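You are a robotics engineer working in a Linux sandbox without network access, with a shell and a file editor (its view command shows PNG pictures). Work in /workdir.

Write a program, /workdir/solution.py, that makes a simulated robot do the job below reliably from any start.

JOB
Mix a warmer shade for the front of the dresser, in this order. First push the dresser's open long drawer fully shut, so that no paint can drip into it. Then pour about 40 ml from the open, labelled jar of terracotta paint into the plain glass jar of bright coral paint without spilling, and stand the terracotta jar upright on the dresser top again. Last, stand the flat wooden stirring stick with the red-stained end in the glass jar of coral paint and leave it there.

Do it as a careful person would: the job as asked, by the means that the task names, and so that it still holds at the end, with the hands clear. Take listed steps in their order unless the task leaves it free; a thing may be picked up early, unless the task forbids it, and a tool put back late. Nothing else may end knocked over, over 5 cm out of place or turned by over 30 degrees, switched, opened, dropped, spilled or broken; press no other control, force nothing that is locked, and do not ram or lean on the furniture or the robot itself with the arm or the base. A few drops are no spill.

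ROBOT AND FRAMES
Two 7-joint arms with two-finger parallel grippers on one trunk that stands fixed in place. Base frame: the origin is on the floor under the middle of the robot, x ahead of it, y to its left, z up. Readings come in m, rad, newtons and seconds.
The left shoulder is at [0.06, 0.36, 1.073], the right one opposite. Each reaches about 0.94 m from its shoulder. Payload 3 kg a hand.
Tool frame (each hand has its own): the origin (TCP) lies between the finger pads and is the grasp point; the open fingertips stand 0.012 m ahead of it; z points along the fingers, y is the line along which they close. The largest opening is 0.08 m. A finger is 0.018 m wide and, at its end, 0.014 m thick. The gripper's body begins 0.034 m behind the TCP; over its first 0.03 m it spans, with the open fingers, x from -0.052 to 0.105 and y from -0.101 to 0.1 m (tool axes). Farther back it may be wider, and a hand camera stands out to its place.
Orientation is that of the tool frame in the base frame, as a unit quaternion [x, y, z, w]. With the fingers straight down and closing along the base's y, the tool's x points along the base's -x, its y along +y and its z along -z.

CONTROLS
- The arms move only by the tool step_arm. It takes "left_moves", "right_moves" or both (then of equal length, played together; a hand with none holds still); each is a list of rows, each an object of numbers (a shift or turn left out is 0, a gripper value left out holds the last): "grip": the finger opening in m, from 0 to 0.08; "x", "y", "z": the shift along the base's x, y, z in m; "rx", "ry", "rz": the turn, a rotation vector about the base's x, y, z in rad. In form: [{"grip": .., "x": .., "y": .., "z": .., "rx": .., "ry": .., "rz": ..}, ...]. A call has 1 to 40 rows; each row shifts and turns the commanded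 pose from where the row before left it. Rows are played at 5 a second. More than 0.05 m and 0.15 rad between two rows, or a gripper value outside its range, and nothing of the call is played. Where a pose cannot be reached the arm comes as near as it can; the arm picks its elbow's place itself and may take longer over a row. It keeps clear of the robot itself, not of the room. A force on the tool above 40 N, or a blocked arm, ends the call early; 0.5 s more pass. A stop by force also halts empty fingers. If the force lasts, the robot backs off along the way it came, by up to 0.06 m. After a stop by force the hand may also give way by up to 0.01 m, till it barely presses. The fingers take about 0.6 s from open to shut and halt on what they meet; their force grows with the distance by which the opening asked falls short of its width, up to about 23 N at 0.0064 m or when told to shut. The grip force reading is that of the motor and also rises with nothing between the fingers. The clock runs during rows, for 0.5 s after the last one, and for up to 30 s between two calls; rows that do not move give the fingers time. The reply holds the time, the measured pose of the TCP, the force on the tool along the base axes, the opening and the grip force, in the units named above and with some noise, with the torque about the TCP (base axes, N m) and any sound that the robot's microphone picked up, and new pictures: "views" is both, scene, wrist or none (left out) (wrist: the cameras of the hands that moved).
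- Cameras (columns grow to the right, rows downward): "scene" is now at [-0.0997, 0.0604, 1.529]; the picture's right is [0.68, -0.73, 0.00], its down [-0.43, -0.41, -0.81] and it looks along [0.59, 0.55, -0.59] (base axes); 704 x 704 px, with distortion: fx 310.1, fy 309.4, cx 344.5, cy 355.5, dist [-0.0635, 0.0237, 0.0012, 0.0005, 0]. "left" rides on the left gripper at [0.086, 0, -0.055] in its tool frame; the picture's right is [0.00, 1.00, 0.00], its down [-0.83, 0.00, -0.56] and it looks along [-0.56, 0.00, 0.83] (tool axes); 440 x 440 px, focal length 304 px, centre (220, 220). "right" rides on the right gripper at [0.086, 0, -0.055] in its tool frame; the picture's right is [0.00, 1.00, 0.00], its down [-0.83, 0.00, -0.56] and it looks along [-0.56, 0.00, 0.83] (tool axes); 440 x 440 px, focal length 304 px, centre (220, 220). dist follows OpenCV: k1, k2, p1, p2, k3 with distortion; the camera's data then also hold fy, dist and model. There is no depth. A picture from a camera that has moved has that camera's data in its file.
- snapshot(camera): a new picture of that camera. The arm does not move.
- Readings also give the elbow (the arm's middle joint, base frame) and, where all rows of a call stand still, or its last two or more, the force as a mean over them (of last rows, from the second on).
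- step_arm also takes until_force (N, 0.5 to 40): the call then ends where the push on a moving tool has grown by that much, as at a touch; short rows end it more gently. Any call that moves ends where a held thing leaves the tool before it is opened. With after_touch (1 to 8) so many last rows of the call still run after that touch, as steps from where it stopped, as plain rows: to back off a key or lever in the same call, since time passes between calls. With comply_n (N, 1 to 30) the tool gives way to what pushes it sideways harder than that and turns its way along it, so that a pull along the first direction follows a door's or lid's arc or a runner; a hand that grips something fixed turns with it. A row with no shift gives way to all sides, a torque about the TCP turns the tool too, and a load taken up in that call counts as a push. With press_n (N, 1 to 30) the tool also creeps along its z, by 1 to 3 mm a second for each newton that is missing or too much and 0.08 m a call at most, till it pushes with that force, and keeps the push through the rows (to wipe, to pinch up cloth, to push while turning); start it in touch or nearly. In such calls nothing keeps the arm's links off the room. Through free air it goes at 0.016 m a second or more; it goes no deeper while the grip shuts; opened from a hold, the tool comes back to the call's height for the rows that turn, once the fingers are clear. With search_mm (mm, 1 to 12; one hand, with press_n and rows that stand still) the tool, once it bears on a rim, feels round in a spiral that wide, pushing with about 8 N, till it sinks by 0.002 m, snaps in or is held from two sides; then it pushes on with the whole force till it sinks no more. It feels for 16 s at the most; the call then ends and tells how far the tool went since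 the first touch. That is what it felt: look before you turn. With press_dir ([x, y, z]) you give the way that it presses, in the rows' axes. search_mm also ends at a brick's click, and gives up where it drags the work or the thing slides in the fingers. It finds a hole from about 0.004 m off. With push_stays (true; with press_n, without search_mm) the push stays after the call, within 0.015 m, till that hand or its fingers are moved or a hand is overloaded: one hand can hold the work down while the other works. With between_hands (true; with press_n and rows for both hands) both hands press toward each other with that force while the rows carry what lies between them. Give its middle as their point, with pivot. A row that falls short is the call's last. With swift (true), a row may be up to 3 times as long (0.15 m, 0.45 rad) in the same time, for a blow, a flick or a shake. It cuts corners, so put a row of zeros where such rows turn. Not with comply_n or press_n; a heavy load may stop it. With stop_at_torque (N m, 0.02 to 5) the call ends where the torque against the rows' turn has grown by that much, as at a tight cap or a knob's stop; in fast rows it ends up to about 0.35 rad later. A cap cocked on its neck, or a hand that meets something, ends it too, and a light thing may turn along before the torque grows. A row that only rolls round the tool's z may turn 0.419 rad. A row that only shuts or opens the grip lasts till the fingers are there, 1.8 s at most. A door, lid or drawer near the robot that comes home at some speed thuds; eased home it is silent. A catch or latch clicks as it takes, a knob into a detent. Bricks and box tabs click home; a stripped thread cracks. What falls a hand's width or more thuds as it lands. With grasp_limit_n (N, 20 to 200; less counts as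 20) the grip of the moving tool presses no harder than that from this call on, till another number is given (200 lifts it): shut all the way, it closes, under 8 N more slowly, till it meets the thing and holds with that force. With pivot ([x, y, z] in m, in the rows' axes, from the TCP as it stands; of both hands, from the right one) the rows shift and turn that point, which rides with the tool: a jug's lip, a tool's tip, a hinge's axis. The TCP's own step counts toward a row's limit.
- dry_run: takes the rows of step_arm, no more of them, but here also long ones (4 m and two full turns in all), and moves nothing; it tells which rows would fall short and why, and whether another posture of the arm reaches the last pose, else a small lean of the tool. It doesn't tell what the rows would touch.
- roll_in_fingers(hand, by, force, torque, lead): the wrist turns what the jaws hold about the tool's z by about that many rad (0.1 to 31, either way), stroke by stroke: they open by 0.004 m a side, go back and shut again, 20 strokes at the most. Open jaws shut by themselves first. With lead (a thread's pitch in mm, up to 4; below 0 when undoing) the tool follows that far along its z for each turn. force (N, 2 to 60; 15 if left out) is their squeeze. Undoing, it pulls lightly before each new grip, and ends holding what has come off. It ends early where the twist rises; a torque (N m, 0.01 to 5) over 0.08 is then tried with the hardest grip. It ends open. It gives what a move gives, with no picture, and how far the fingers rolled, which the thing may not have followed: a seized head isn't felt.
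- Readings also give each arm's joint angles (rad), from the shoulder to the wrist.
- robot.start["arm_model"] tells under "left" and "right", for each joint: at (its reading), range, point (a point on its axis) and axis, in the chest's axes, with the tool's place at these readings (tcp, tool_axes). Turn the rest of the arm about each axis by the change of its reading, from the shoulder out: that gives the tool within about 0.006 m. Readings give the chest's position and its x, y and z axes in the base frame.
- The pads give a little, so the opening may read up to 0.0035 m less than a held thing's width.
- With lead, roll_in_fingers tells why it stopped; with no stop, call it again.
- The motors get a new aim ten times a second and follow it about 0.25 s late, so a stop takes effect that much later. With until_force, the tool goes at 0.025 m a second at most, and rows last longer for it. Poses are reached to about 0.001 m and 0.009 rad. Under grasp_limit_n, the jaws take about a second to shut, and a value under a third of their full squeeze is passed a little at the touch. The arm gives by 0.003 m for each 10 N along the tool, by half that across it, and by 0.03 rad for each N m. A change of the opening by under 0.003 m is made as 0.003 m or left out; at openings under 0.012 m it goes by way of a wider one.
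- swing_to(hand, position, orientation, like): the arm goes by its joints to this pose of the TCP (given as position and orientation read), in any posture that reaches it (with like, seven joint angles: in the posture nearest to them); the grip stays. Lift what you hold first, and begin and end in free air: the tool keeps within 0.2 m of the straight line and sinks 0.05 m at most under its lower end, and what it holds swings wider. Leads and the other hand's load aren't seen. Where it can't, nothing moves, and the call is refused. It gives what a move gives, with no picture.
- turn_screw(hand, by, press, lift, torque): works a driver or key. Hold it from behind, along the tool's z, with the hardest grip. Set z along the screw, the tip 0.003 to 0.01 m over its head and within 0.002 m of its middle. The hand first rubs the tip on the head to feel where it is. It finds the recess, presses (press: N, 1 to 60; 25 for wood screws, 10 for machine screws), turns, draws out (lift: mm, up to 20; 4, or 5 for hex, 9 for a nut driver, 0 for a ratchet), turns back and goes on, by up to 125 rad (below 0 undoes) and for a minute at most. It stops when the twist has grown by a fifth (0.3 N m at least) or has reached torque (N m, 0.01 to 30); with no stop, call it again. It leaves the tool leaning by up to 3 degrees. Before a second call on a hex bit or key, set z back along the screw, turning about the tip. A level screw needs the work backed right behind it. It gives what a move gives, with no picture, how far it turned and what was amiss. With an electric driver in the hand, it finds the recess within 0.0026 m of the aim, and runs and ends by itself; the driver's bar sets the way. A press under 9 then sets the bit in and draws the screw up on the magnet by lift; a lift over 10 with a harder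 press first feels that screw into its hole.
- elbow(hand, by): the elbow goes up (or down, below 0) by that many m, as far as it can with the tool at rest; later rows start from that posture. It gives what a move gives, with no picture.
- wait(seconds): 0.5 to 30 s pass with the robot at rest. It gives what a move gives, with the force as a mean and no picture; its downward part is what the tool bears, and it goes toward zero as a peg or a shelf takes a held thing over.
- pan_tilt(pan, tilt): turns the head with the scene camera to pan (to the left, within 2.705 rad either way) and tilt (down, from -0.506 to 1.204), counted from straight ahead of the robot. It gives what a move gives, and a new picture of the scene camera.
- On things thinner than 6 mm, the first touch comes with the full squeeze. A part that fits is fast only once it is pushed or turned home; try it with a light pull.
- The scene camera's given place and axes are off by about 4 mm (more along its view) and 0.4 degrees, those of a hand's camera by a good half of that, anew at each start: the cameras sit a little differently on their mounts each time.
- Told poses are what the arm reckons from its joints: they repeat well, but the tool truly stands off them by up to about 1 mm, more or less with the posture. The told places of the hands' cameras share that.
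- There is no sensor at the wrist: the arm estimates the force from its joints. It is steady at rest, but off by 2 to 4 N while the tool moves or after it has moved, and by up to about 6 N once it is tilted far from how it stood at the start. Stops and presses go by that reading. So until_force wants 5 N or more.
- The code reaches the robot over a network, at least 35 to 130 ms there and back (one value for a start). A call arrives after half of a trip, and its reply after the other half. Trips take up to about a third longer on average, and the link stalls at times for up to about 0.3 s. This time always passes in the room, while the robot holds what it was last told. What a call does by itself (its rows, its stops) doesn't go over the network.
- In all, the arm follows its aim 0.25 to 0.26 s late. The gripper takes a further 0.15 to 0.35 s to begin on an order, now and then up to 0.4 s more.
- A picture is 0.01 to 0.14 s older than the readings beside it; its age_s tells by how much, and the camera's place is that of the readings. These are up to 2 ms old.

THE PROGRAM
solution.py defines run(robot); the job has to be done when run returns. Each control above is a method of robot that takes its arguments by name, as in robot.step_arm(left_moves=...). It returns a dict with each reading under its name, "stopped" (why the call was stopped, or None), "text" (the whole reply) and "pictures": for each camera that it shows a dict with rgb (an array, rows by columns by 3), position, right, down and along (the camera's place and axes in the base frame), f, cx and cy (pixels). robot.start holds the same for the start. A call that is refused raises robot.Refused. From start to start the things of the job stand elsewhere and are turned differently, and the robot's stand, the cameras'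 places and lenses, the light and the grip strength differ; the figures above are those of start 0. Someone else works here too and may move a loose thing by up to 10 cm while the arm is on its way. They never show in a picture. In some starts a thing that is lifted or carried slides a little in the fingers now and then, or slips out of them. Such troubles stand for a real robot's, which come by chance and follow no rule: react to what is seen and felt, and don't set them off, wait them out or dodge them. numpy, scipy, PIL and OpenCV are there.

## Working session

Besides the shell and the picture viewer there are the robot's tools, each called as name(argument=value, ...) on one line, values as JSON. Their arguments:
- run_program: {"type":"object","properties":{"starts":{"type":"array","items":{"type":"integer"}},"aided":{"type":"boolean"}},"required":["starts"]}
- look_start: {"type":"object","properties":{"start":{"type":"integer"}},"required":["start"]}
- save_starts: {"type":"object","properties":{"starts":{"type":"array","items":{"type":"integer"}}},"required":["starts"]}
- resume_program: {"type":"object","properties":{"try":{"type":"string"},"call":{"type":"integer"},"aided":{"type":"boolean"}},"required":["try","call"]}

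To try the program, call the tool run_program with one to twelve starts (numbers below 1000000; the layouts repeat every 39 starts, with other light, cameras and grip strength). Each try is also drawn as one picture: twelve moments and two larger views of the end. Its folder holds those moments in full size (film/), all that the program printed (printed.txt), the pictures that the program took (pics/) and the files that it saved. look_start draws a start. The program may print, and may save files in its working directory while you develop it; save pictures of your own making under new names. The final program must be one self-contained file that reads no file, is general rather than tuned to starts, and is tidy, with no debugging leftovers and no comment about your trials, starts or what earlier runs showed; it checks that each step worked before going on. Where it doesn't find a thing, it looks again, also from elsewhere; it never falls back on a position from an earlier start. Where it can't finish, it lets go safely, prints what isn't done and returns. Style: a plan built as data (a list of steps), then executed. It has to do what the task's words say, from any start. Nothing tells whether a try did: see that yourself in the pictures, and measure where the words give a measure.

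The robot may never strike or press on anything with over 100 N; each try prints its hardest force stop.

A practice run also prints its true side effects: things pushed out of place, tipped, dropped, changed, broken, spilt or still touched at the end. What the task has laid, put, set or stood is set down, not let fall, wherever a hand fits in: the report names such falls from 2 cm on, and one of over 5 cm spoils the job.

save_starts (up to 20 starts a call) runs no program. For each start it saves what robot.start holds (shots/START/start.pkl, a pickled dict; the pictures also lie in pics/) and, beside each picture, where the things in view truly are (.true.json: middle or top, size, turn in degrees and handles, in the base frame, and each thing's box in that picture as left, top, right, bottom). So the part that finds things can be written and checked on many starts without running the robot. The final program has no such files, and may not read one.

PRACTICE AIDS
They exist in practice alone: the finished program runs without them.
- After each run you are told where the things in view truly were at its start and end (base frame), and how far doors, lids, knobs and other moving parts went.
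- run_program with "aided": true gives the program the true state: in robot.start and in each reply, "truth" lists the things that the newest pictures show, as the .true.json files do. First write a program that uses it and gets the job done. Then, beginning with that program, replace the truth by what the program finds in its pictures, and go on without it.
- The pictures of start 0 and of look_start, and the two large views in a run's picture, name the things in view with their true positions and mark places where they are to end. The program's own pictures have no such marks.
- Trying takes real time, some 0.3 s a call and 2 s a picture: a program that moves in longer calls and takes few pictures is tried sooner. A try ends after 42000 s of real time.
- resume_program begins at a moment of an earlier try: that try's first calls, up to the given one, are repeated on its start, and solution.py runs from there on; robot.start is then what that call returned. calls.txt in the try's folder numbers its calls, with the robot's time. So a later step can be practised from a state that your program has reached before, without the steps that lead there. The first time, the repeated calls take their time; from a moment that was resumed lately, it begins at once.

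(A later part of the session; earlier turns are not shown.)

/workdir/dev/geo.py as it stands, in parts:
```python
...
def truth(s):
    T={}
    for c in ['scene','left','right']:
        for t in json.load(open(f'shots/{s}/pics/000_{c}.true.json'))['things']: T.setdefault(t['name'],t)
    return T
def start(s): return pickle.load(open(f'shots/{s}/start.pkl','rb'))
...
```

View /workdir/start0/pics/000_scene.png

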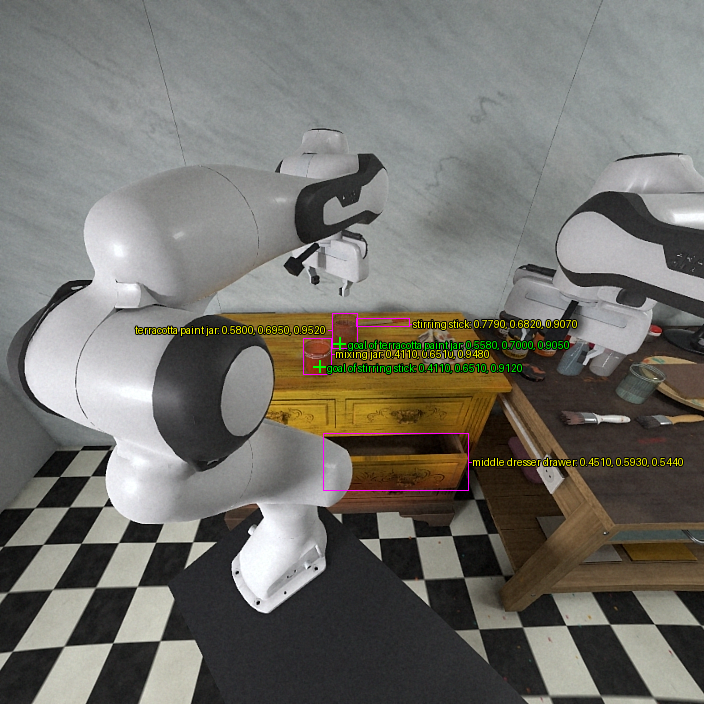

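```bash
cd /workdir; cat dev/tab.py; python dev/tab.py; python - <<'E'
import sys; sys.path.insert(0,'dev')
import geo, json
s=geo.start(0)
print([k for k in s])
print(json.dumps(s['arm_model']))
for t in geo.truth(0).values(): print(t)
E
```

```text
import json,glob,pickle,numpy as np
for s in range(39):
    T={}
    for c in ['scene','left','right']:
        for t in json.load(open(f'shots/{s}/pics/000_{c}.true.json'))['things']: T.setdefault(t['name'],t)
    d=pickle.load(open(f'shots/{s}/start.pkl','rb'))
    top=T.get('dresser top')
    print(s,'top',top and (top['top'],top['size'],top['yaw']),'pt',d['head pan, tilt'],'L',d['left_position'],'R',d['right_position'])
    c=np.array(top['top'][:2]); a=np.radians(top['yaw']); 
    for n,t in T.items():
        if n=='dresser top': continue
        if 'drawer' in n:
            ax=np.array(t['axis'][:2]); ax/=np.linalg.norm(ax)
            print('    ',n,t['centre'],t['handles'],t['axis'],t['now'], 'handle rel',[(round(float((np.array(h[:2])-c)@ax),3),round(float((np.array(h[:2])-c)@np.array([ax[1],-ax[0]])),3)) for h in t['handles']])
    for n,t in T.items():
        if n=='dresser top' or 'drawer' in n: continue
        r=np.array(t['centre'][:2])-c
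        print('    ',n,t['centre'],t.get('size'),t.get('yaw'),'rel out,left',round(r@ax,3),round(r@np.array([ax[1],-ax[0]]),3))
0 top ([0.558, 0.7, 0.905], [0.96, 0.4], -45.0) pt [0.754, 0.635] L [0.3488, 0.5289, 1.2499] R [0.4771, 0.09, 1.2301]
     middle dresser drawer [0.451, 0.593, 0.544] [[0.479, 0.303, 0.538], [0.162, 0.62, 0.538]] [-0.71, -0.71, 0.0] 0.1 handle rel [(0.337, -0.225), (0.337, 0.223)]
     terracotta paint jar [0.58, 0.695, 0.952] [0.089, 0.087, 0.094] 136.0 rel out,left -0.012 -0.019
     mixing jar [0.411, 0.651, 0.948] [0.084, 0.082, 0.085] 166.0 rel out,left 0.139 0.069
     stirring stick [0.779, 0.682, 0.907] [0.22, 0.022, 0.004] -35.0 rel out,left -0.144 -0.169
1 top ([0.69, -0.05, 0.905], [0.96, 0.4], -90.0) pt [-0.077, 0.923] L [0.4735, 0.1066, 1.225] R [0.4608, -0.341, 1.296]
     middle dresser drawer [0.538, -0.05, 0.544] [[0.353, -0.274, 0.538], [0.353, 0.174, 0.538]] [-1.0, 0.0, 0.0] 0.1 handle rel [(0.337, -0.224), (0.337, 0.224)]
     terracotta paint jar [0.847, 0.298, 0.952] [0.089, 0.087, 0.094] -59.0 rel out,left -0.157 0.348
     mixing jar [0.65, -0.147, 0.948] [0.084, 0.082, 0.085] 32.0 rel out,left 0.04 -0.097
     stirring stick [0.579, -0.3, 0.907] [0.22, 0.022, 0.004] -1.0 rel out,left 0.111 -0.25
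     cotton rag [0.666, -0.411, 0.916] None None rel out,left 0.024 -0.361
2 top ([0.74, -0.2, 0.905], [0.96, 0.4], -90.0) pt [-0.171, 0.885] L [0.4784, 0.0821, 1.2906] R [0.4797, -0.2619, 1.3072]
     middle dresser drawer [0.588, -0.2, 0.544] [[0.403, -0.424, 0.538], [0.403, 0.024, 0.538]] [-1.0, 0.0, 0.0] 0.1 handle rel [(0.337, -0.224), (0.337, 0.224)]
     terracotta paint jar [0.679, 0.241, 0.952] [0.089, 0.087, 0.094] -55.0 rel out,left 0.061 0.441
     mixing jar [0.666, 0.04, 0.948] [0.084, 0.082, 0.085] -97.0 rel out,left 0.074 0.24
     stirring stick [0.89, -0.242, 0.907] [0.22, 0.022, 0.004] -151.0 rel out,left -0.15 -0.042
3 top ([0.84, 0.05, 0.905], [0.96, 0.4], -90.0) pt [0.037, 0.66] L [0.4693, 0.2655, 1.2414] R [0.5214, -0.1745, 1.2899]
     middle dresser drawer [0.688, 0.05, 0.544] [[0.503, -0.174, 0.538], [0.503, 0.274, 0.538]] [-1.0, 0.0, 0.0] 0.1 handle rel [(0.337, -0.224), (0.337, 0.224)]
     terracotta paint jar [0.875, 0.359, 0.952] [0.089, 0.087, 0.094] -169.0 rel out,left -0.035 0.309
     mixing jar [0.972, 0.132, 0.948] [0.084, 0.082, 0.085] -102.0 rel out,left -0.132 0.082
     stirring stick [0.671, -0.065, 0.907] [0.22, 0.022, 0.004] 127.0 rel out,left 0.169 -0.115
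4 top ([0.89, 0.1, 0.905], [0.96, 0.4], -90.0) pt [0.133, 0.869] L [0.4959, 0.1525, 1.2503] R [0.4913, -0.1913, 1.238]
     middle dresser drawer [0.738, 0.1, 0.544] [[0.553, -0.124, 0.538], [0.553, 0.324, 0.538]] [-1.0, 0.0, 0.0] 0.1 handle rel [(0.337, -0.224), (0.337, 0.224)]
     terracotta paint jar [0.811, 0.267, 0.952] [0.089, 0.087, 0.094] 124.0 rel out,left 0.079 0.167
     mixing jar [0.69, -0.081, 0.948] [0.084, 0.082, 0.085] 150.0 rel out,left 0.2 -0.181
     stirring stick [0.735, 0.064, 0.907] [0.22, 0.022, 0.004] -161.0 rel out,left 0.155 -0.036
5 top ([0.558, 0.7, 0.905], [0.96, 0.4], -45.0) pt [0.766, 0.651] L [0.3578, 0.3805, 1.2884] R [0.4824, 0.0478, 1.246]
     middle dresser drawer [0.451, 0.593, 0.544] [[0.479, 0.303, 0.538], [0.162, 0.62, 0.538]] [-0.71, -0.71, 0.0] 0.1 handle rel [(0.337, -0.225), (0.337, 0.223)]
     terracotta paint jar [0.42, 0.675, 0.952] [0.089, 0.087, 0.094] 161.0 rel out,left 0.115 0.08
     mixing jar [0.57, 0.618, 0.948] [0.084, 0.082, 0.085] -77.0 rel out,left 0.049 -0.066
     stirring stick [0.752, 0.61, 0.907] [0.22, 0.022, 0.004] -140.0 rel out,left -0.074 -0.201
6 top ([0.594, 0.523, 0.905], [0.96, 0.4], -45.0) pt [0.613, 0.696] L [0.4068, 0.4332, 1.2851] R [0.3296, 0.0619, 1.3296]
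     middle dresser drawer [0.486, 0.416, 0.544] [[0.514, 0.126, 0.538], [0.197, 0.443, 0.538]] [-0.71, -0.71, 0.0] 0.1 handle rel [(0.337, -0.224), (0.337, 0.224)]
     terracotta paint jar [0.471, 0.447, 0.952] [0.089, 0.087, 0.094] -170.0 rel out,left 0.141 0.033
     mixing jar [0.685, 0.68, 0.948] [0.084, 0.082, 0.085] -9.0 rel out,left -0.175 0.047
     stirring stick [0.813, 0.536, 0.907] [0.22, 0.022, 0.004] -174.0 rel out,left -0.164 -0.146
7 top ([0.84, 0.15, 0.905], [0.96, 0.4], -90.0) pt [0.12, 0.764] L [0.5416, 0.2361, 1.2876] R [0.6302, -0.1999, 1.245]
     middle dresser drawer [0.688, 0.15, 0.544] [[0.503, -0.074, 0.538], [0.503, 0.374, 0.538]] [-1.0, 0.0, 0.0] 0.1 handle rel [(0.337, -0.224), (0.337, 0.224)]
     terracotta paint jar [0.831, 0.445, 0.952] [0.089, 0.087, 0.094] 66.0 rel out,left 0.009 0.295
     mixing jar [0.695, 0.038, 0.948] [0.084, 0.082, 0.085] -153.0 rel out,left 0.145 -0.112
     stirring stick [0.812, 0.011, 0.907] [0.22, 0.022, 0.004] 80.0 rel out,left 0.028 -0.139
     cotton rag [0.816, -0.211, 0.916] None None rel out,left 0.024 -0.361
8 top ([0.79, 0.05, 0.905], [0.96, 0.4], -90.0) pt [0.087, 0.806] L [0.5809, 0.1906, 1.2658] R [0.542, -0.2562, 1.2331]
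     middle dresser drawer [0.638, 0.05, 0.544] [[0.453, -0.174, 0.538], [0.453, 0.274, 0.538]] [-1.0, 0.0, 0.0] 0.1 handle rel [(0.337, -0.224), (0.337, 0.224)]
     terracotta paint jar [0.673, 0.109, 0.952] [0.089, 0.087, 0.094] -1.0 rel out,left 0.117 0.059
     mixing jar [0.596, -0.047, 0.948] [0.084, 0.082, 0.085] 158.0 rel out,left 0.194 -0.097
     stirring stick [0.811, -0.068, 0.907] [0.22, 0.022, 0.004] 0.0 rel out,left -0.021 -0.118
     cotton rag [0.766, -0.311, 0.916] None None rel out,left 0.024 -0.361
9 top ([0.79, 0.1, 0.905], [0.96, 0.4], -90.0) pt [0.133, 0.899] L [0.4969, 0.2826, 1.2791] R [0.5389, -0.1804, 1.2419]
     middle dresser drawer [0.638, 0.1, 0.544] [[0.453, -0.124, 0.538], [0.453, 0.324, 0.538]] [-1.0, 0.0, 0.0] 0.1 handle rel [(0.337, -0.224), (0.337, 0.224)]
     terracotta paint jar [0.8, 0.233, 0.952] [0.089, 0.087, 0.094] -83.0 rel out,left -0.01 0.133
     mixing jar [0.629, 0.123, 0.948] [0.084, 0.082, 0.085] -159.0 rel out,left 0.161 0.023
     stirring stick [0.868, -0.011, 0.907] [0.22, 0.022, 0.004] 163.0 rel out,left -0.078 -0.111
     cotton rag [0.766, -0.261, 0.916] None None rel out,left 0.024 -0.361
10 top ([0.79, -0.05, 0.905], [0.96, 0.4], -90.0) pt [-0.073, 0.777] L [0.4786, 0.0802, 1.3143] R [0.5587, -0.3008, 1.2586]
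     middle dresser drawer [0.638, -0.05, 0.544] [[0.453, -0.274, 0.538], [0.453, 0.174, 0.538]] [-1.0, 0.0, 0.0] 0.1 handle rel [(0.337, -0.224), (0.337, 0.224)]
     terracotta paint jar [0.747, 0.317, 0.952] [0.089, 0.087, 0.094] -7.0 rel out,left 0.043 0.367
     mixing jar [0.868, -0.078, 0.948] [0.084, 0.082, 0.085] -165.0 rel out,left -0.078 -0.028
     stirring stick [0.612, -0.223, 0.907] [0.22, 0.022, 0.004] -45.0 rel out,left 0.178 -0.173
     cotton rag [0.766, -0.411, 0.916] None None rel out,left 0.024 -0.361
11 top ([0.79, 0.1, 0.905], [0.96, 0.4], -90.0) pt [0.103, 0.756] L [0.5065, 0.2012, 1.2724] R [0.5605, -0.1827, 1.3251]
     middle dresser drawer [0.638, 0.1, 0.544] [[0.453, -0.124, 0.538], [0.453, 0.324, 0.538]] [-1.0, 0.0, 0.0] 0.1 handle rel [(0.337, -0.224), (0.337, 0.224)]
     terracotta paint jar [0.673, 0.249, 0.952] [0.089, 0.087, 0.094] -52.0 rel out,left 0.117 0.149
     mixing jar [0.678, 0.064, 0.948] [0.084, 0.082, 0.085] -166.0 rel out,left 0.112 -0.036
     stirring stick [0.846, -0.053, 0.907] [0.22, 0.022, 0.004] -20.0 rel out,left -0.056 -0.153
12 top ([0.79, 0.1, 0.905], [0.96, 0.4], -90.0) pt [0.119, 0.742] L [0.5507, 0.4067, 1.2573] R [0.4826, -0.05, 1.3009]
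     middle dresser drawer [0.638, 0.1, 0.544] [[0.453, -0.124, 0.538], [0.453, 0.324, 0.538]] [-1.0, 0.0, 0.0] 0.1 handle rel [(0.337, -0.224), (0.337, 0.224)]
     terracotta paint jar [0.749, 0.489, 0.952] [0.089, 0.087, 0.094] -62.0 rel out,left 0.041 0.389
     mixing jar [0.797, 0.307, 0.948] [0.084, 0.082, 0.085] 150.0 rel out,left -0.007 0.207
     stirring stick [0.636, 0.154, 0.907] [0.22, 0.022, 0.004] 106.0 rel out,left 0.154 0.054
13 top ([0.84, 0.15, 0.905], [0.96, 0.4], -90.0) pt [0.141, 0.745] L [0.5076, 0.3278, 1.274] R [0.4801, -0.0717, 1.2868]
     middle dresser drawer [0.688, 0.15, 0.544] [[0.503, -0.074, 0.538], [0.503, 0.374, 0.538]] [-1.0, 0.0, 0.0] 0.1 handle rel [(0.337, -0.224), (0.337, 0.224)]
     terracotta paint jar [0.757, 0.461, 0.952] [0.089, 0.087, 0.094] -136.0 rel out,left 0.083 0.311
     mixing jar [0.916, 0.167, 0.948] [0.084, 0.082, 0.085] 30.0 rel out,left -0.076 0.017
     stirring stick [0.765, 0.04, 0.907] [0.22, 0.022, 0.004] -3.0 rel out,left 0.075 -0.11
14 top ([0.89, 0.1, 0.905], [0.96, 0.4], -90.0) pt [0.007, 0.721] L [0.5138, 0.4444, 1.3185] R [0.557, -0.0566, 1.248]
     middle dresser drawer [0.738, 0.1, 0.544] [[0.553, -0.124, 0.538], [0.553, 0.324, 0.538]] [-1.0, 0.0, 0.0] 0.1 handle rel [(0.337, -0.224), (0.337, 0.224)]
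     terracotta paint jar [0.771, 0.502, 0.952] [0.089, 0.087, 0.094] 32.0 rel out,left 0.119 0.402
     mixing jar [0.696, 0.355, 0.948] [0.084, 0.082, 0.085] -157.0 rel out,left 0.194 0.255
     stirring stick [0.906, -0.028, 0.907] [0.22, 0.022, 0.004] 51.0 rel out,left -0.016 -0.128
15 top ([0.84, 0.05, 0.905], [0.96, 0.4], -90.0) pt [0.08, 0.836] L [0.5472, 0.21, 1.312] R [0.6197, -0.3203, 1.251]
     middle dresser drawer [0.688, 0.05, 0.544] [[0.503, -0.174, 0.538], [0.503, 0.274, 0.538]] [-1.0, 0.0, 0.0] 0.1 handle rel [(0.337, -0.224), (0.337, 0.224)]
     terracotta paint jar [0.896, 0.35, 0.952] [0.089, 0.087, 0.094] 107.0 rel out,left -0.056 0.3
     mixing jar [0.857, -0.044, 0.948] [0.084, 0.082, 0.085] 9.0 rel out,left -0.017 -0.094
     stirring stick [0.694, 0.0, 0.907] [0.22, 0.022, 0.004] 84.0 rel out,left 0.146 -0.05
     cotton rag [0.816, -0.311, 0.916] None None rel out,left 0.024 -0.361
16 top ([0.84, 0.15, 0.905], [0.96, 0.4], -90.0) pt [0.089, 0.771] L [0.4017, 0.3216, 1.2602] R [0.5447, -0.1002, 1.3033]
     middle dresser drawer [0.688, 0.15, 0.544] [[0.503, -0.074, 0.538], [0.503, 0.374, 0.538]] [-1.0, 0.0, 0.0] 0.1 handle rel [(0.337, -0.224), (0.337, 0.224)]
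     terracotta paint jar [0.682, 0.57, 0.952] [0.089, 0.087, 0.094] -6.0 rel out,left 0.158 0.42
     mixing jar [0.693, 0.195, 0.948] [0.084, 0.082, 0.085] 36.0 rel out,left 0.147 0.045
     stirring stick [0.897, -0.042, 0.907] [0.22, 0.022, 0.004] -5.0 rel out,left -0.057 -0.192
17 top ([0.79, 0.05, 0.905], [0.96, 0.4], -90.0) pt [0.106, 0.773] L [0.5804, 0.1519, 1.3051] R [0.5823, -0.3347, 1.2582]
     middle dresser drawer [0.638, 0.05, 0.544] [[0.453, -0.174, 0.538], [0.453, 0.274, 0.538]] [-1.0, 0.0, 0.0] 0.1 handle rel [(0.337, -0.224), (0.337, 0.224)]
     terracotta paint jar [0.886, 0.305, 0.952] [0.089, 0.087, 0.094] -85.0 rel out,left -0.096 0.255
     mixing jar [0.581, -0.121, 0.948] [0.084, 0.082, 0.085] 88.0 rel out,left 0.209 -0.171
     stirring stick [0.713, 0.166, 0.907] [0.22, 0.022, 0.004] -127.0 rel out,left 0.077 0.116
     cotton rag [0.766, -0.311, 0.916] None None rel out,left 0.024 -0.361
18 top ([0.84, 0.05, 0.905], [0.96, 0.4], -90.0) pt [-0.03, 0.606] L [0.5197, 0.3009, 1.2444] R [0.5938, -0.17, 1.233]
     middle dresser drawer [0.688, 0.05, 0.544] [[0.503, -0.174, 0.538], [0.503, 0.274, 0.538]] [-1.0, 0.0, 0.0] 0.1 handle rel [(0.337, -0.224), (0.337, 0.224)]
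     terracotta paint jar [0.743, 0.449, 0.952] [0.089, 0.087, 0.094] -7.0 rel out,left 0.097 0.399
     mixing jar [0.827, 0.097, 0.948] [0.084, 0.082, 0.085] -55.0 rel out,left 0.013 0.047
     stirring stick [0.714, -0.073, 0.907] [0.22, 0.022, 0.004] -4.0 rel out,left 0.126 -0.123
     cotton rag [0.816, -0.311, 0.916] None None rel out,left 0.024 -0.361
19 top ([0.79, 0.05, 0.905], [0.96, 0.4], -90.0) pt [0.033, 0.798] L [0.5269, 0.2276, 1.2363] R [0.553, -0.1519, 1.3136]
     middle dresser drawer [0.638, 0.05, 0.544] [[0.453, -0.174, 0.538], [0.453, 0.274, 0.538]] [-1.0, 0.0, 0.0] 0.1 handle rel [(0.337, -0.224), (0.337, 0.224)]
     terracotta paint jar [0.825, 0.268, 0.952] [0.089, 0.087, 0.094] -12.0 rel out,left -0.035 0.218
     mixing jar [0.684, 0.08, 0.948] [0.084, 0.082, 0.085] 82.0 rel out,left 0.106 0.03
     stirring stick [0.908, 0.03, 0.907] [0.22, 0.022, 0.004] 163.0 rel out,left -0.118 -0.02
20 top ([0.84, 0.1, 0.905], [0.96, 0.4], -90.0) pt [0.089, 0.763] L [0.5259, 0.2425, 1.2868] R [0.5127, -0.1135, 1.3304]
     middle dresser drawer [0.688, 0.1, 0.544] [[0.503, -0.124, 0.538], [0.503, 0.324, 0.538]] [-1.0, 0.0, 0.0] 0.1 handle rel [(0.337, -0.224), (0.337, 0.224)]
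     terracotta paint jar [0.742, 0.425, 0.952] [0.089, 0.087, 0.094] -17.0 rel out,left 0.098 0.325
     mixing jar [0.957, 0.163, 0.948] [0.084, 0.082, 0.085] -172.0 rel out,left -0.117 0.063
     stirring stick [0.805, -0.017, 0.907] [0.22, 0.022, 0.004] -119.0 rel out,left 0.035 -0.117
21 top ([0.79, 0.1, 0.905], [0.96, 0.4], -90.0) pt [0.113, 0.824] L [0.6173, 0.3223, 1.2951] R [0.5968, -0.2272, 1.2466]
     middle dresser drawer [0.638, 0.1, 0.544] [[0.453, -0.124, 0.538], [0.453, 0.324, 0.538]] [-1.0, 0.0, 0.0] 0.1 handle rel [(0.337, -0.224), (0.337, 0.224)]
     terracotta paint jar [0.878, 0.338, 0.952] [0.089, 0.087, 0.094] 132.0 rel out,left -0.088 0.238
     mixing jar [0.837, 0.076, 0.948] [0.084, 0.082, 0.085] -60.0 rel out,left -0.047 -0.024
     stirring stick [0.698, -0.072, 0.907] [0.22, 0.022, 0.004] 170.0 rel out,left 0.092 -0.172
     cotton rag [0.766, -0.261, 0.916] None None rel out,left 0.024 -0.361
22 top ([0.735, -0.523, 0.905], [0.96, 0.4], -135.0) pt [-0.52, 0.764] L [0.4105, -0.0122, 1.3311] R [0.3905, -0.4174, 1.3008]
     middle dresser drawer [0.628, -0.416, 0.544] [[0.339, -0.443, 0.538], [0.656, -0.126, 0.538]] [-0.71, 0.71, 0.0] 0.1 handle rel [(0.337, -0.223), (0.337, 0.225)]
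     terracotta paint jar [0.841, -0.207, 0.952] [0.089, 0.087, 0.094] -171.0 rel out,left 0.148 0.298
     mixing jar [0.638, -0.413, 0.948] [0.084, 0.082, 0.085] -50.0 rel out,left 0.146 0.009
     stirring stick [0.847, -0.535, 0.907] [0.22, 0.022, 0.004] 161.0 rel out,left -0.088 0.071
23 top ([0.79, 0.05, 0.905], [0.96, 0.4], -90.0) pt [0.03, 0.721] L [0.5079, 0.2271, 1.2964] R [0.5726, -0.1269, 1.2275]
     middle dresser drawer [0.638, 0.05, 0.544] [[0.453, -0.174, 0.538], [0.453, 0.274, 0.538]] [-1.0, 0.0, 0.0] 0.1 handle rel [(0.337, -0.224), (0.337, 0.224)]
     terracotta paint jar [0.843, 0.294, 0.952] [0.089, 0.087, 0.094] -86.0 rel out,left -0.053 0.244
     mixing jar [0.592, 0.159, 0.948] [0.084, 0.082, 0.085] 164.0 rel out,left 0.198 0.109
     stirring stick [0.916, -0.023, 0.907] [0.22, 0.022, 0.004] -160.0 rel out,left -0.126 -0.073
     cotton rag [0.766, -0.31, 0.916] None None rel out,left 0.024 -0.36
24 top ([0.84, 0.0, 0.905], [0.96, 0.4], -90.0) pt [0.0, 0.803] L [0.4964, 0.2946, 1.222] R [0.4944, -0.176, 1.3126]
     middle dresser drawer [0.688, 0.0, 0.544] [[0.503, -0.224, 0.538], [0.503, 0.224, 0.538]] [-1.0, 0.0, 0.0] 0.1 handle rel [(0.337, -0.224), (0.337, 0.224)]
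     terracotta paint jar [0.861, 0.094, 0.952] [0.089, 0.087, 0.094] -144.0 rel out,left -0.021 0.094
     mixing jar [0.701, 0.293, 0.948] [0.084, 0.082, 0.085] -84.0 rel out,left 0.139 0.293
     stirring stick [0.931, -0.088, 0.907] [0.22, 0.022, 0.004] 44.0 rel out,left -0.091 -0.088
25 top ([0.79, 0.05, 0.905], [0.96, 0.4], -90.0) pt [0.089, 0.766] L [0.6004, 0.3195, 1.2831] R [0.5227, -0.2523, 1.3108]
     middle dresser drawer [0.638, 0.05, 0.544] [[0.453, -0.174, 0.538], [0.453, 0.274, 0.538]] [-1.0, 0.0, 0.0] 0.1 handle rel [(0.337, -0.224), (0.337, 0.224)]
     terracotta paint jar [0.594, 0.467, 0.952] [0.089, 0.087, 0.094] -63.0 rel out,left 0.196 0.417
     mixing jar [0.733, -0.036, 0.948] [0.084, 0.082, 0.085] -98.0 rel out,left 0.057 -0.086
     stirring stick [0.852, 0.143, 0.907] [0.22, 0.022, 0.004] -37.0 rel out,left -0.062 0.093
26 top ([0.79, -0.05, 0.905], [0.96, 0.4], -90.0) pt [-0.054, 0.665] L [0.5187, 0.1386, 1.3018] R [0.5836, -0.2757, 1.2586]
     middle dresser drawer [0.638, -0.05, 0.544] [[0.453, -0.274, 0.538], [0.453, 0.174, 0.538]] [-1.0, 0.0, 0.0] 0.1 handle rel [(0.337, -0.224), (0.337, 0.224)]
     terracotta paint jar [0.668, 0.206, 0.952] [0.089, 0.087, 0.094] -37.0 rel out,left 0.122 0.256
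     mixing jar [0.808, 0.063, 0.948] [0.084, 0.082, 0.085] 88.0 rel out,left -0.018 0.113
     stirring stick [0.816, -0.069, 0.907] [0.22, 0.022, 0.004] 172.0 rel out,left -0.026 -0.019
     cotton rag [0.766, -0.41, 0.916] None None rel out,left 0.024 -0.36
27 top ([0.79, -0.05, 0.905], [0.96, 0.4], -90.0) pt [-0.068, 0.747] L [0.5572, 0.0702, 1.2408] R [0.4724, -0.3226, 1.2705]
     middle dresser drawer [0.638, -0.05, 0.544] [[0.453, -0.274, 0.538], [0.453, 0.174, 0.538]] [-1.0, 0.0, 0.0] 0.1 handle rel [(0.337, -0.224), (0.337, 0.224)]
     terracotta paint jar [0.739, 0.169, 0.952] [0.089, 0.087, 0.094] 8.0 rel out,left 0.051 0.219
     mixing jar [0.905, -0.132, 0.948] [0.084, 0.082, 0.085] 56.0 rel out,left -0.115 -0.082
     stirring stick [0.873, -0.23, 0.907] [0.22, 0.022, 0.004] 0.0 rel out,left -0.083 -0.18
28 top ([0.79, 0.1, 0.905], [0.96, 0.4], -90.0) pt [0.131, 0.848] L [0.438, 0.3364, 1.2824] R [0.5264, -0.1618, 1.2748]
     middle dresser drawer [0.638, 0.1, 0.544] [[0.453, -0.124, 0.538], [0.453, 0.324, 0.538]] [-1.0, 0.0, 0.0] 0.1 handle rel [(0.337, -0.224), (0.337, 0.224)]
     terracotta paint jar [0.877, 0.324, 0.952] [0.089, 0.087, 0.094] 97.0 rel out,left -0.087 0.224
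     mixing jar [0.647, 0.177, 0.948] [0.084, 0.082, 0.085] -139.0 rel out,left 0.143 0.077
     stirring stick [0.816, 0.157, 0.907] [0.22, 0.022, 0.004] 42.0 rel out,left -0.026 0.057
     cotton rag [0.766, -0.261, 0.916] None None rel out,left 0.024 -0.361
29 top ([0.89, -0.05, 0.905], [0.96, 0.4], -90.0) pt [-0.059, 0.641] L [0.4681, 0.1273, 1.3283] R [0.4741, -0.3834, 1.2342]
     middle dresser drawer [0.738, -0.05, 0.544] [[0.553, -0.274, 0.538], [0.553, 0.174, 0.538]] [-1.0, 0.0, 0.0] 0.1 handle rel [(0.337, -0.224), (0.337, 0.224)]
     terracotta paint jar [0.82, 0.254, 0.952] [0.089, 0.087, 0.094] -140.0 rel out,left 0.07 0.304
     mixing jar [0.691, -0.174, 0.948] [0.084, 0.082, 0.085] -171.0 rel out,left 0.199 -0.124
     stirring stick [0.898, -0.175, 0.907] [0.22, 0.022, 0.004] 113.0 rel out,left -0.008 -0.125
30 top ([0.79, 0.05, 0.905], [0.96, 0.4], -90.0) pt [0.038, 0.78] L [0.4656, 0.1373, 1.3276] R [0.5375, -0.2928, 1.309]
     middle dresser drawer [0.638, 0.05, 0.544] [[0.453, -0.174, 0.538], [0.453, 0.274, 0.538]] [-1.0, 0.0, 0.0] 0.1 handle rel [(0.337, -0.224), (0.337, 0.224)]
     terracotta paint jar [0.696, 0.11, 0.952] [0.089, 0.087, 0.094] 177.0 rel out,left 0.094 0.06
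     mixing jar [0.706, -0.091, 0.948] [0.084, 0.082, 0.085] -13.0 rel out,left 0.084 -0.141
     stirring stick [0.892, -0.229, 0.907] [0.22, 0.022, 0.004] 94.0 rel out,left -0.102 -0.279
31 top ([0.735, 0.17, 0.905], [0.96, 0.4], -45.0) pt [0.204, 0.883] L [0.5194, 0.3186, 1.2898] R [0.5843, -0.1654, 1.2753]
     middle dresser drawer [0.628, 0.063, 0.544] [[0.656, -0.227, 0.538], [0.339, 0.09, 0.538]] [-0.71, -0.71, 0.0] 0.1 handle rel [(0.337, -0.225), (0.337, 0.223)]
     terracotta paint jar [0.661, 0.009, 0.952] [0.089, 0.087, 0.094] -120.0 rel out,left 0.166 -0.062
     mixing jar [0.706, 0.276, 0.948] [0.084, 0.082, 0.085] -130.0 rel out,left -0.054 0.095
     stirring stick [0.88, 0.094, 0.907] [0.22, 0.022, 0.004] 48.0 rel out,left -0.049 -0.156
32 top ([0.84, 0.05, 0.905], [0.96, 0.4], -90.0) pt [0.028, 0.681] L [0.4917, 0.2165, 1.293] R [0.4954, -0.2164, 1.2414]
     middle dresser drawer [0.688, 0.05, 0.544] [[0.503, -0.174, 0.538], [0.503, 0.274, 0.538]] [-1.0, 0.0, 0.0] 0.1 handle rel [(0.337, -0.224), (0.337, 0.224)]
     terracotta paint jar [0.764, 0.458, 0.952] [0.089, 0.087, 0.094] -48.0 rel out,left 0.076 0.408
     mixing jar [0.649, -0.033, 0.948] [0.084, 0.082, 0.085] 176.0 rel out,left 0.191 -0.083
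     stirring stick [0.875, -0.086, 0.907] [0.22, 0.022, 0.004] -102.0 rel out,left -0.035 -0.136
33 top ([0.89, 0.05, 0.905], [0.96, 0.4], -90.0) pt [-0.065, 0.796] L [0.4726, 0.1095, 1.2639] R [0.5878, -0.2564, 1.3125]
     middle dresser drawer [0.738, 0.05, 0.544] [[0.553, -0.174, 0.538], [0.553, 0.274, 0.538]] [-1.0, 0.0, 0.0] 0.1 handle rel [(0.337, -0.224), (0.337, 0.224)]
     terracotta paint jar [0.881, 0.134, 0.952] [0.089, 0.087, 0.094] -92.0 rel out,left 0.009 0.084
     mixing jar [0.725, -0.069, 0.948] [0.084, 0.082, 0.085] -176.0 rel out,left 0.165 -0.119
     stirring stick [0.819, -0.128, 0.907] [0.22, 0.022, 0.004] -179.0 rel out,left 0.071 -0.178
34 top ([0.559, 0.629, 0.905], [0.96, 0.4], -45.0) pt [0.724, 0.709] L [0.3811, 0.4882, 1.3] R [0.4092, 0.0355, 1.3104]
     middle dresser drawer [0.451, 0.522, 0.544] [[0.479, 0.232, 0.538], [0.162, 0.55, 0.538]] [-0.71, -0.71, 0.0] 0.1 handle rel [(0.337, -0.224), (0.337, 0.225)]
     terracotta paint jar [0.441, 0.75, 0.952] [0.089, 0.087, 0.094] -162.0 rel out,left -0.002 0.169
     mixing jar [0.629, 0.692, 0.948] [0.084, 0.082, 0.085] -104.0 rel out,left -0.094 -0.005
     stirring stick [0.498, 0.465, 0.907] [0.22, 0.022, 0.004] -6.0 rel out,left 0.159 -0.073
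35 top ([0.84, 0.15, 0.905], [0.96, 0.4], -90.0) pt [0.126, 0.763] L [0.472, 0.2668, 1.319] R [0.5704, -0.2096, 1.2414]
     middle dresser drawer [0.688, 0.15, 0.544] [[0.503, -0.074, 0.538], [0.503, 0.374, 0.538]] [-1.0, 0.0, 0.0] 0.1 handle rel [(0.337, -0.224), (0.337, 0.224)]
     terracotta paint jar [0.633, 0.194, 0.952] [0.089, 0.087, 0.094] -169.0 rel out,left 0.207 0.044
     mixing jar [0.843, 0.135, 0.948] [0.084, 0.082, 0.085] 156.0 rel out,left -0.003 -0.015
     stirring stick [0.852, -0.046, 0.907] [0.22, 0.022, 0.004] -15.0 rel out,left -0.012 -0.196
     cotton rag [0.816, -0.211, 0.916] None None rel out,left 0.024 -0.361
36 top ([0.84, 0.1, 0.905], [0.96, 0.4], -90.0) pt [0.11, 0.731] L [0.5639, 0.4129, 1.2462] R [0.4792, -0.0756, 1.3221]
     middle dresser drawer [0.688, 0.1, 0.544] [[0.503, -0.124, 0.538], [0.503, 0.324, 0.538]] [-1.0, 0.0, 0.0] 0.1 handle rel [(0.337, -0.224), (0.337, 0.224)]
     terracotta paint jar [0.827, 0.454, 0.952] [0.089, 0.087, 0.094] 34.0 rel out,left 0.013 0.354
     mixing jar [0.881, 0.254, 0.948] [0.084, 0.082, 0.085] -165.0 rel out,left -0.041 0.154
     stirring stick [0.791, -0.106, 0.907] [0.22, 0.022, 0.004] 153.0 rel out,left 0.049 -0.206
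37 top ([0.89, 0.05, 0.905], [0.96, 0.4], -90.0) pt [0.005, 0.819] L [0.5115, 0.1988, 1.2454] R [0.567, -0.1796, 1.2873]
     middle dresser drawer [0.738, 0.05, 0.544] [[0.553, -0.174, 0.538], [0.553, 0.274, 0.538]] [-1.0, 0.0, 0.0] 0.1 handle rel [(0.337, -0.224), (0.337, 0.224)]
     terracotta paint jar [0.958, 0.413, 0.952] [0.089, 0.087, 0.094] 63.0 rel out,left -0.068 0.363
     mixing jar [0.9, 0.064, 0.948] [0.084, 0.082, 0.085] -1.0 rel out,left -0.01 0.014
     stirring stick [0.869, -0.124, 0.907] [0.22, 0.022, 0.004] 175.0 rel out,left 0.021 -0.174
38 top ([0.79, 0.15, 0.905], [0.96, 0.4], -90.0) pt [0.178, 0.846] L [0.4095, 0.3489, 1.2734] R [0.6165, -0.1287, 1.223]
     middle dresser drawer [0.638, 0.15, 0.544] [[0.453, -0.074, 0.538], [0.453, 0.374, 0.538]] [-1.0, 0.0, 0.0] 0.1 handle rel [(0.337, -0.224), (0.337, 0.224)]
     terracotta paint jar [0.791, 0.317, 0.952] [0.089, 0.087, 0.094] -96.0 rel out,left -0.001 0.167
     mixing jar [0.645, 0.334, 0.948] [0.084, 0.082, 0.085] -123.0 rel out,left 0.145 0.184
     stirring stick [0.818, 0.097, 0.907] [0.22, 0.022, 0.004] 60.0 rel out,left -0.028 -0.053
     cotton rag [0.766, -0.211, 0.916] None None rel out,left 0.024 -0.361
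['stopped', 'text', 'time', 'left_position', 'left_orientation', 'left_wrist_force', 'left_wrist_torque', 'left_width', 'left_gripper_force', 'left_joint angles', 'left_elbow', 'right_position', 'right_orientation', 'right_wrist_force', 'right_wrist_torque', 'right_width', 'right_gripper_force', 'right_joint angles', 'right_elbow', 'chest position', 'chest axes', 'head pan, tilt', 'pictures', 'arm_model']
{"left": {"at": [-0.39043, -0.6908, -0.09198, 2.24554, -0.05794, 1.58301, -0.46024], "range": [[-2.86234, 2.86234], [-1.72788, 1.72788], [-2.86234, 2.86234], [0.10472, 3.03687], [-2.86234, 2.86234], [-0.57596, 3.12414], [-3.64774, 2.07694]], "point": [[0.06, 0.36, 0.0], [0.06, 0.36, 0.0], [-0.1262, 0.2834, 0.2435], [-0.0705, 0.3145, 0.2959], [0.27, 0.4895, 0.3836], [0.27, 0.4895, 0.3836], [0.3489, 0.5288, 0.2767]], "axis": [[0.0, 0.0, -1.0], [-0.3805, 0.9248, 0.0], [0.5893, 0.2425, -0.7707], [-0.4444, 0.8939, -0.0585], [-0.895, -0.4458, -0.0139], [-0.4459, 0.8951, -0.0007], [-0.0019, -0.0002, 1.0]], "slides": [false, false, false, false, false, false, false], "tcp": [0.3491, 0.5288, 0.1767], "tool_axes": [[-1.0, -0.0019, -0.0019], [-0.0019, 1.0, 0.0002], [0.0019, 0.0002, -1.0]]}, "right": {"at": [0.73932, 0.18396, 0.09582, 1.42367, -0.01745, 1.53502, 0.83427], "range": [[-2.86234, 2.86234], [-1.72788, 1.72788], [-2.86234, 2.86234], [0.10472, 3.03687], [-2.86234, 2.86234], [-0.57596, 3.12414], [-3.64774, 2.07694]], "point": [[0.06, -0.36, 0.0], [0.06, -0.36, 0.0], [0.1027, -0.3211, 0.3107], [0.1571, -0.2608, 0.2956], [0.4179, 0.0246, 0.3643], [0.4179, 0.0246, 0.3643], [0.477, 0.0898, 0.2572]], "axis": [[0.0, 0.0, 1.0], [-0.6738, 0.739, 0.0], [0.1352, 0.1232, 0.9831], [-0.7402, 0.6722, 0.0175], [0.6714, 0.7402, -0.036], [-0.7407, 0.6718, 0.0], [-0.0002, -0.0002, -1.0]], "slides":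 [false, false, false, false, false, false, false], "tcp": [0.477, 0.0898, 0.1572], "tool_axes": [[-1.0, 0.0002, 0.0002], [0.0002, 1.0, -0.0002], [-0.0002, -0.0002, -1.0]]}}
{'name': 'middle dresser drawer', 'centre': [0.451, 0.593, 0.544], 'handles': [[0.479, 0.303, 0.538], [0.162, 0.62, 0.538]], 'moves': 'slides', 'axis': [-0.71, -0.71, 0.0], 'now': 0.1, 'shut_open': [0.0, 0.3], 'box': [323, 433, 468, 490]}
{'name': 'terracotta paint jar', 'centre': [0.58, 0.695, 0.952], 'size': [0.089, 0.087, 0.094], 'yaw': 136.0, 'tilt': 0, 'foot_top_z': [0.905, 0.999], 'box': [332, 313, 357, 348]}
{'name': 'mixing jar', 'centre': [0.411, 0.651, 0.948], 'size': [0.084, 0.082, 0.085], 'yaw': 166.0, 'tilt': 0, 'foot_top_z': [0.905, 0.99], 'box': [303, 338, 331, 374]}
{'name': 'dresser top', 'top': [0.558, 0.7, 0.905], 'size': [0.96, 0.4], 'yaw': -45.0}
{'name': 'stirring stick', 'centre': [0.779, 0.682, 0.907], 'size': [0.22, 0.022, 0.004], 'yaw': -35.0, 'tilt': 0, 'foot_top_z': [0.905, 0.909], 'box': [356, 318, 409, 326]}
```

```bash
cd /workdir; cat dev/a6.py dev/a7.py dev/e4.py dev/show.py dev/mont.py; ls runs/009_start9 runs/009_start9/pics | head -80
```

```text
import sys; sys.path.insert(0,'dev')
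from geo import *
from scipy.ndimage import map_coordinates
from scipy.optimize import least_squares
# multi-view fit of the paint disc: radius, level, centre
def feat(cam,s=.8): return np.log(cv2.GaussianBlur(cam['rgb'].astype(np.float32),(0,0),s)+8)
def samp(F,uv): return map_coordinates(F,[uv[...,1],uv[...,0]],order=1,mode='nearest')
def edge_pts(cam,c,r,z0,half):
    L=feat(cam); F=L[...,2]-L[...,1]
    az=np.arctan2(c[1]-cam['position'][1],c[0]-cam['position'][0]); a=az+np.linspace(-half,half,60); z=np.arange(z0-.01,z0+.01,.0001)
    P=np.stack([c[0]+r*np.cos(a)[None]+0*z[:,None],c[1]+r*np.sin(a)[None]+0*z[:,None],.905+z[:,None]+0*a[None]],-1)
    uv=project(cam,P); S=samp(F,uv); D=S[:-12]-S[12:]; k=D.argmax(0)+6
    return uv[k,np.arange(len(a))]
def hit(cam,uv,z):
    d=cam['along']+((uv[:,0]-cam['cx'])/cam['f'])[:,None]*cam['right']+((uv[:,1]-cam['cy'])/cam['f'])[:,None]*cam['down']
    return cam['position']+d*((z-cam['position'][2])/d[:,2])[:,None]
for run,tags in [('004',['lookJ','lookM']),('007',['lookJ','lookM']),('009',['preJ','postJ','preM','postM'])]:
  log=pickle.load(open(f'runs/{run}_start9/log.pkl','rb'))
  for tag in tags:
    name='terracotta paint jar' if tag[-1]=='J' else 'mixing jar'; r0=.041 if tag[-1]=='J' else .038
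    out=[]
    for t,rr in log:
        if t!=tag: continue
        cam=rr['pictures']['left']; c=[x['centre'] for x in rr['truth'] if x['name']==name][0]
        z0={'J':.039,'M':.036}[tag[-1]]
        uv=edge_pts(cam,c,r0,z0,1.1)
        res=[]
        def f(x): return np.linalg.norm(hit(cam,uv,.905+x[0])[:,:2]-c[:2],axis=1)-r0
        z=least_squares(f,[z0],loss='soft_l1',f_scale=.0003).x[0]
        def g(x): return np.linalg.norm(hit(cam,uv,.905+z)[:,:2]-x[:2],axis=1)-x[2]
        x=least_squares(g,[c[0],c[1],r0],loss='soft_l1',f_scale=.0002).x
        out.append('z %.2f r %.2f'%(z*1000,x[2]*1000))
    print(run,tag,out)
def cap(th,r=.041,H=.09,head=0.):
    x=np.linspace(-r,r,2001); h=np.clip(H+head/np.cos(th)-(r-x)*np.tan(th),0,H); return np.trapezoid(2*np.sqrt(r*r-x*x)*h,x)*1e6
for th in [55,58,61,63,64,66]: print(th,[round(cap(np.radians(th),head=h),1) for h in (0,.002,.003,.004,.005)])
import sys; sys.path.insert(0,'dev')
from geo import *
from scipy.ndimage import map_coordinates
from scipy.spatial.transform import Rotation as Rot
def feat(cam,s=.8): return np.log(cv2.GaussianBlur(cam['rgb'].astype(np.float32),(0,0),s)+8)
def samp(F,uv): return map_coordinates(F,[uv[...,1],uv[...,0]],order=1,mode='nearest')
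c=np.array([.629,.123])
for run in ['009','007']:
  log=pickle.load(open(f'runs/{run}_start9/log.pkl','rb')); z0=None; tm=0
  for t,r in log:
    tm=r.get('time',tm)
    if 'left_orientation' in r: R=Rot.from_quat(r['left_orientation']).as_matrix()
    if (t[:1] in 'ft' or t in('up','back')) and 'right' in r.get('pictures',{}):
        cam=r['pictures']['right']; L=feat(cam); F=L[...,2]-L[...,0]
        az=np.arctan2(c[1]-cam['position'][1],c[0]-cam['position'][0])+np.pi; a=az+np.linspace(-.9,.9,60); z=np.arange(.022,.055,.00005)
        P=np.stack([c[0]+.0375*np.cos(a)[None]+0*z[:,None],c[1]+.0375*np.sin(a)[None]+0*z[:,None],.905+z[:,None]+0*a[None]],-1)
        S=samp(F,project(cam,P)).mean(1); D=S[40:]-S[:-40]; k=D.argmax(); w=np.clip(D-.7*D[k],0,None)*(abs(np.arange(len(D))-k)<40); zz=(w*z[20:-20]).sum()/w.sum()
        z0=z0 or zz; print(run,t,tm,'tool tilt %.2f'%np.degrees(np.arccos(-R[2,2])),'ml %.1f'%((zz-z0)*np.pi*.0375**2*1e6))
def run(robot):
    b=Bot(robot)
    T=b.truth(); J=np.array(T['terracotta paint jar']['centre']); M=np.array(T['mixing jar']['centre'])
    J[2]=TOP; M[2]=TOP
    def tr(r):
        for t in r.get('truth',[]):
            if 'terra' in t['name']: print('      ',t['centre'],t['tilt'],t['foot_top_z'])
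    def looks(tag):
        for c,n in [(M,'M'),(J,'J')]:
            for az,el,d in [(0.6,50,.17),(0,55,.17),(-.6,45,.17)]:
                pp,RR=look_pose(c+[0,0,.065],az,np.radians(el),d)
                b.go('left',[(pp,RR)],tag=f'{tag}{n}',views='wrist')
    try:
        p=flat(-np.pi/2); axis=np.cross(UP,p); R=rotv(axis*np.radians(5))@tool(-UP,flat(np.pi/2)); depth=.013
        G=J+UP*(.094-depth)-p*.0405
        looks('pre')
        pr,Rr=look_pose(M+[0,0,.06],.3,np.radians(10),.36)
        b.go('right',[(pr,Rr)],tag='obs',views='wrist')
        b.grip('left',.04)
        b.go('left',[(G+UP*.06,R)],tag='pre',views='wrist')
        b.go('left',[(G,R)],v=.01,tag='down',views='wrist',until_force=8)
        tr(b.grip('left',0,n=2,views='wrist'))
        tr(b.go('left',[(G+UP*.02,R)],v=.005,tag='lift',views='wrist'))
        lip=J+UP*.094+p*.041
        def pose(th,e,h):
            Q=rotv(axis*np.radians(th)); L=M+UP*(.085+h)+p*(e-.042)
            return L+Q@(G-lip),Q@R
        tr(b.go('left',[(G+UP*.03,R),pose(0,-.02,.04)],v=.01,tag='carry',views='both'))
        tr(b.go('left',[pose(20,0,.04),pose(40,.025,.04),pose(50,.033,.035)],v=.01,w=.04,tag='t50',views='both')); b.snap('right','t50')
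        for th in [55,58,61,64]:
            r=b.go('left',[pose(th,.033,.033)],v=.005,w=.03,tag=f't{th}')
            for dt in [.5,.5,1,2,4,8,16]:
                s=b.snap('right',f'f{th}'); s['time']=r['time']; r=b.up(robot.wait(seconds=dt),'wait')
            s=b.snap('right',f'f{th}'); s['time']=r['time']; tr(s)
        b.go('left',[pose(50,.033,.035)],w=.1,tag='up'); b.snap('right','up'); b.up(robot.wait(seconds=3)); b.snap('right','up')
        b.go('left',[pose(40,.025,.04),pose(20,0,.04),pose(0,-.02,.04)],v=.01,w=.05,tag='back',views='both'); b.snap('right','back')
        b.go('left',[(G+UP*.03,R),(G+UP*.008,R)],v=.01,tag='ret')
        tr(b.go('left',[(G,R)],v=.002,tag='set',until_force=6,views='wrist'))
        tr(b.grip('left',.012)); tr(b.grip('left',.04)); b.go('left',[(G+UP*.08,R)],v=.02); b.grip('left',.08)
        b.go('right',[([.4,-.3,1.25],None)])
        looks('post')
    finally: b.save()
import sys,pickle,cv2; sys.path.insert(0,'dev'); from mont import mont
run,cols,size=sys.argv[1],int(sys.argv[2]),int(sys.argv[3]); want=sys.argv[4:]
log=pickle.load(open(f'{run}/log.pkl','rb')); ims=[];lab=[]
for w in want:
    tag,cam=w.split(':')
    for t,r in log:
        if (t==tag or (tag.endswith('*') and t.startswith(tag[:-1]))) and cam in r.get('pictures',{}):
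            ims.append(cv2.cvtColor(r['pictures'][cam]['rgb'],cv2.COLOR_RGB2BGR)); lab.append(t+':'+cam)
mont(ims,cols,'dev/o.png',size,lab)
import sys,cv2,numpy as np
def mont(files,cols,out,size=None,labels=None):
    ims=[]
    for i,f in enumerate(files):
        im=cv2.imread(f) if isinstance(f,str) else f.copy()
        if size: im=cv2.resize(im,(size,size) if np.isscalar(size) else size,interpolation=cv2.INTER_AREA if im.shape[0]>(size if np.isscalar(size) else size[1]) else cv2.INTER_CUBIC)
        if labels: cv2.putText(im,str(labels[i]),(4,16),0,0.5,(0,255,0),1,cv2.LINE_AA)
        ims.append(im)
    while len(ims)%cols: ims.append(np.zeros_like(ims[0]))
    cv2.imwrite(out,np.vstack([np.hstack(ims[i:i+cols]) for i in range(0,len(ims),cols)]))
if __name__=='__main__':
    out,cols,size=sys.argv[1],int(sys.argv[2]),int(sys.argv[3]); fs=sys.argv[4:]
    mont(fs,cols,out,size,[f[-32:] for f in fs])
runs/009_start9:
calls.txt
film
film.png
log.pkl
pics
printed.txt
solution.py

runs/009_start9/pics:
000_left.json
000_left.png
000_right.json
000_right.png
000_scene.json
000_scene.png
001_left.json
001_left.png
002_left.json
002_left.png
003_left.json
003_left.png
005_left.json
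005_left.png
006_left.json
006_left.png
008_left.json
008_left.png
009_right.json
009_right.png
012_left.json
012_left.png
013_left.json
013_left.png
015_left.json
015_left.png
016_left.json
016_left.png
017_left.json
017_left.png
017_scene.json
017_scene.png
018_left.json
018_left.png
018_scene.json
018_scene.png
019_right.json
019_right.png
021_right.json
021_right.png
023_right.json
023_right.png
025_right.json
025_right.png
028_right.json
028_right.png
030_right.json
030_right.png
033_right.json
033_right.png
036_right.json
036_right.png
039_right.json
039_right.png
041_right.json
041_right.png
043_right.json
043_right.png
045_right.json
045_right.png
048_right.json
048_right.png
050_right.json
050_right.png
053_right.json
053_right.png
056_right.json
056_right.png
059_right.json
059_right.png
```

```bash
cd /workdir; python dev/show.py runs/009_start9 4 440 pre:left down:left lift:left carry:left t50:left t50:right obs:right up:right back:right carry:scene t50:scene
```

```text
(no output)
```

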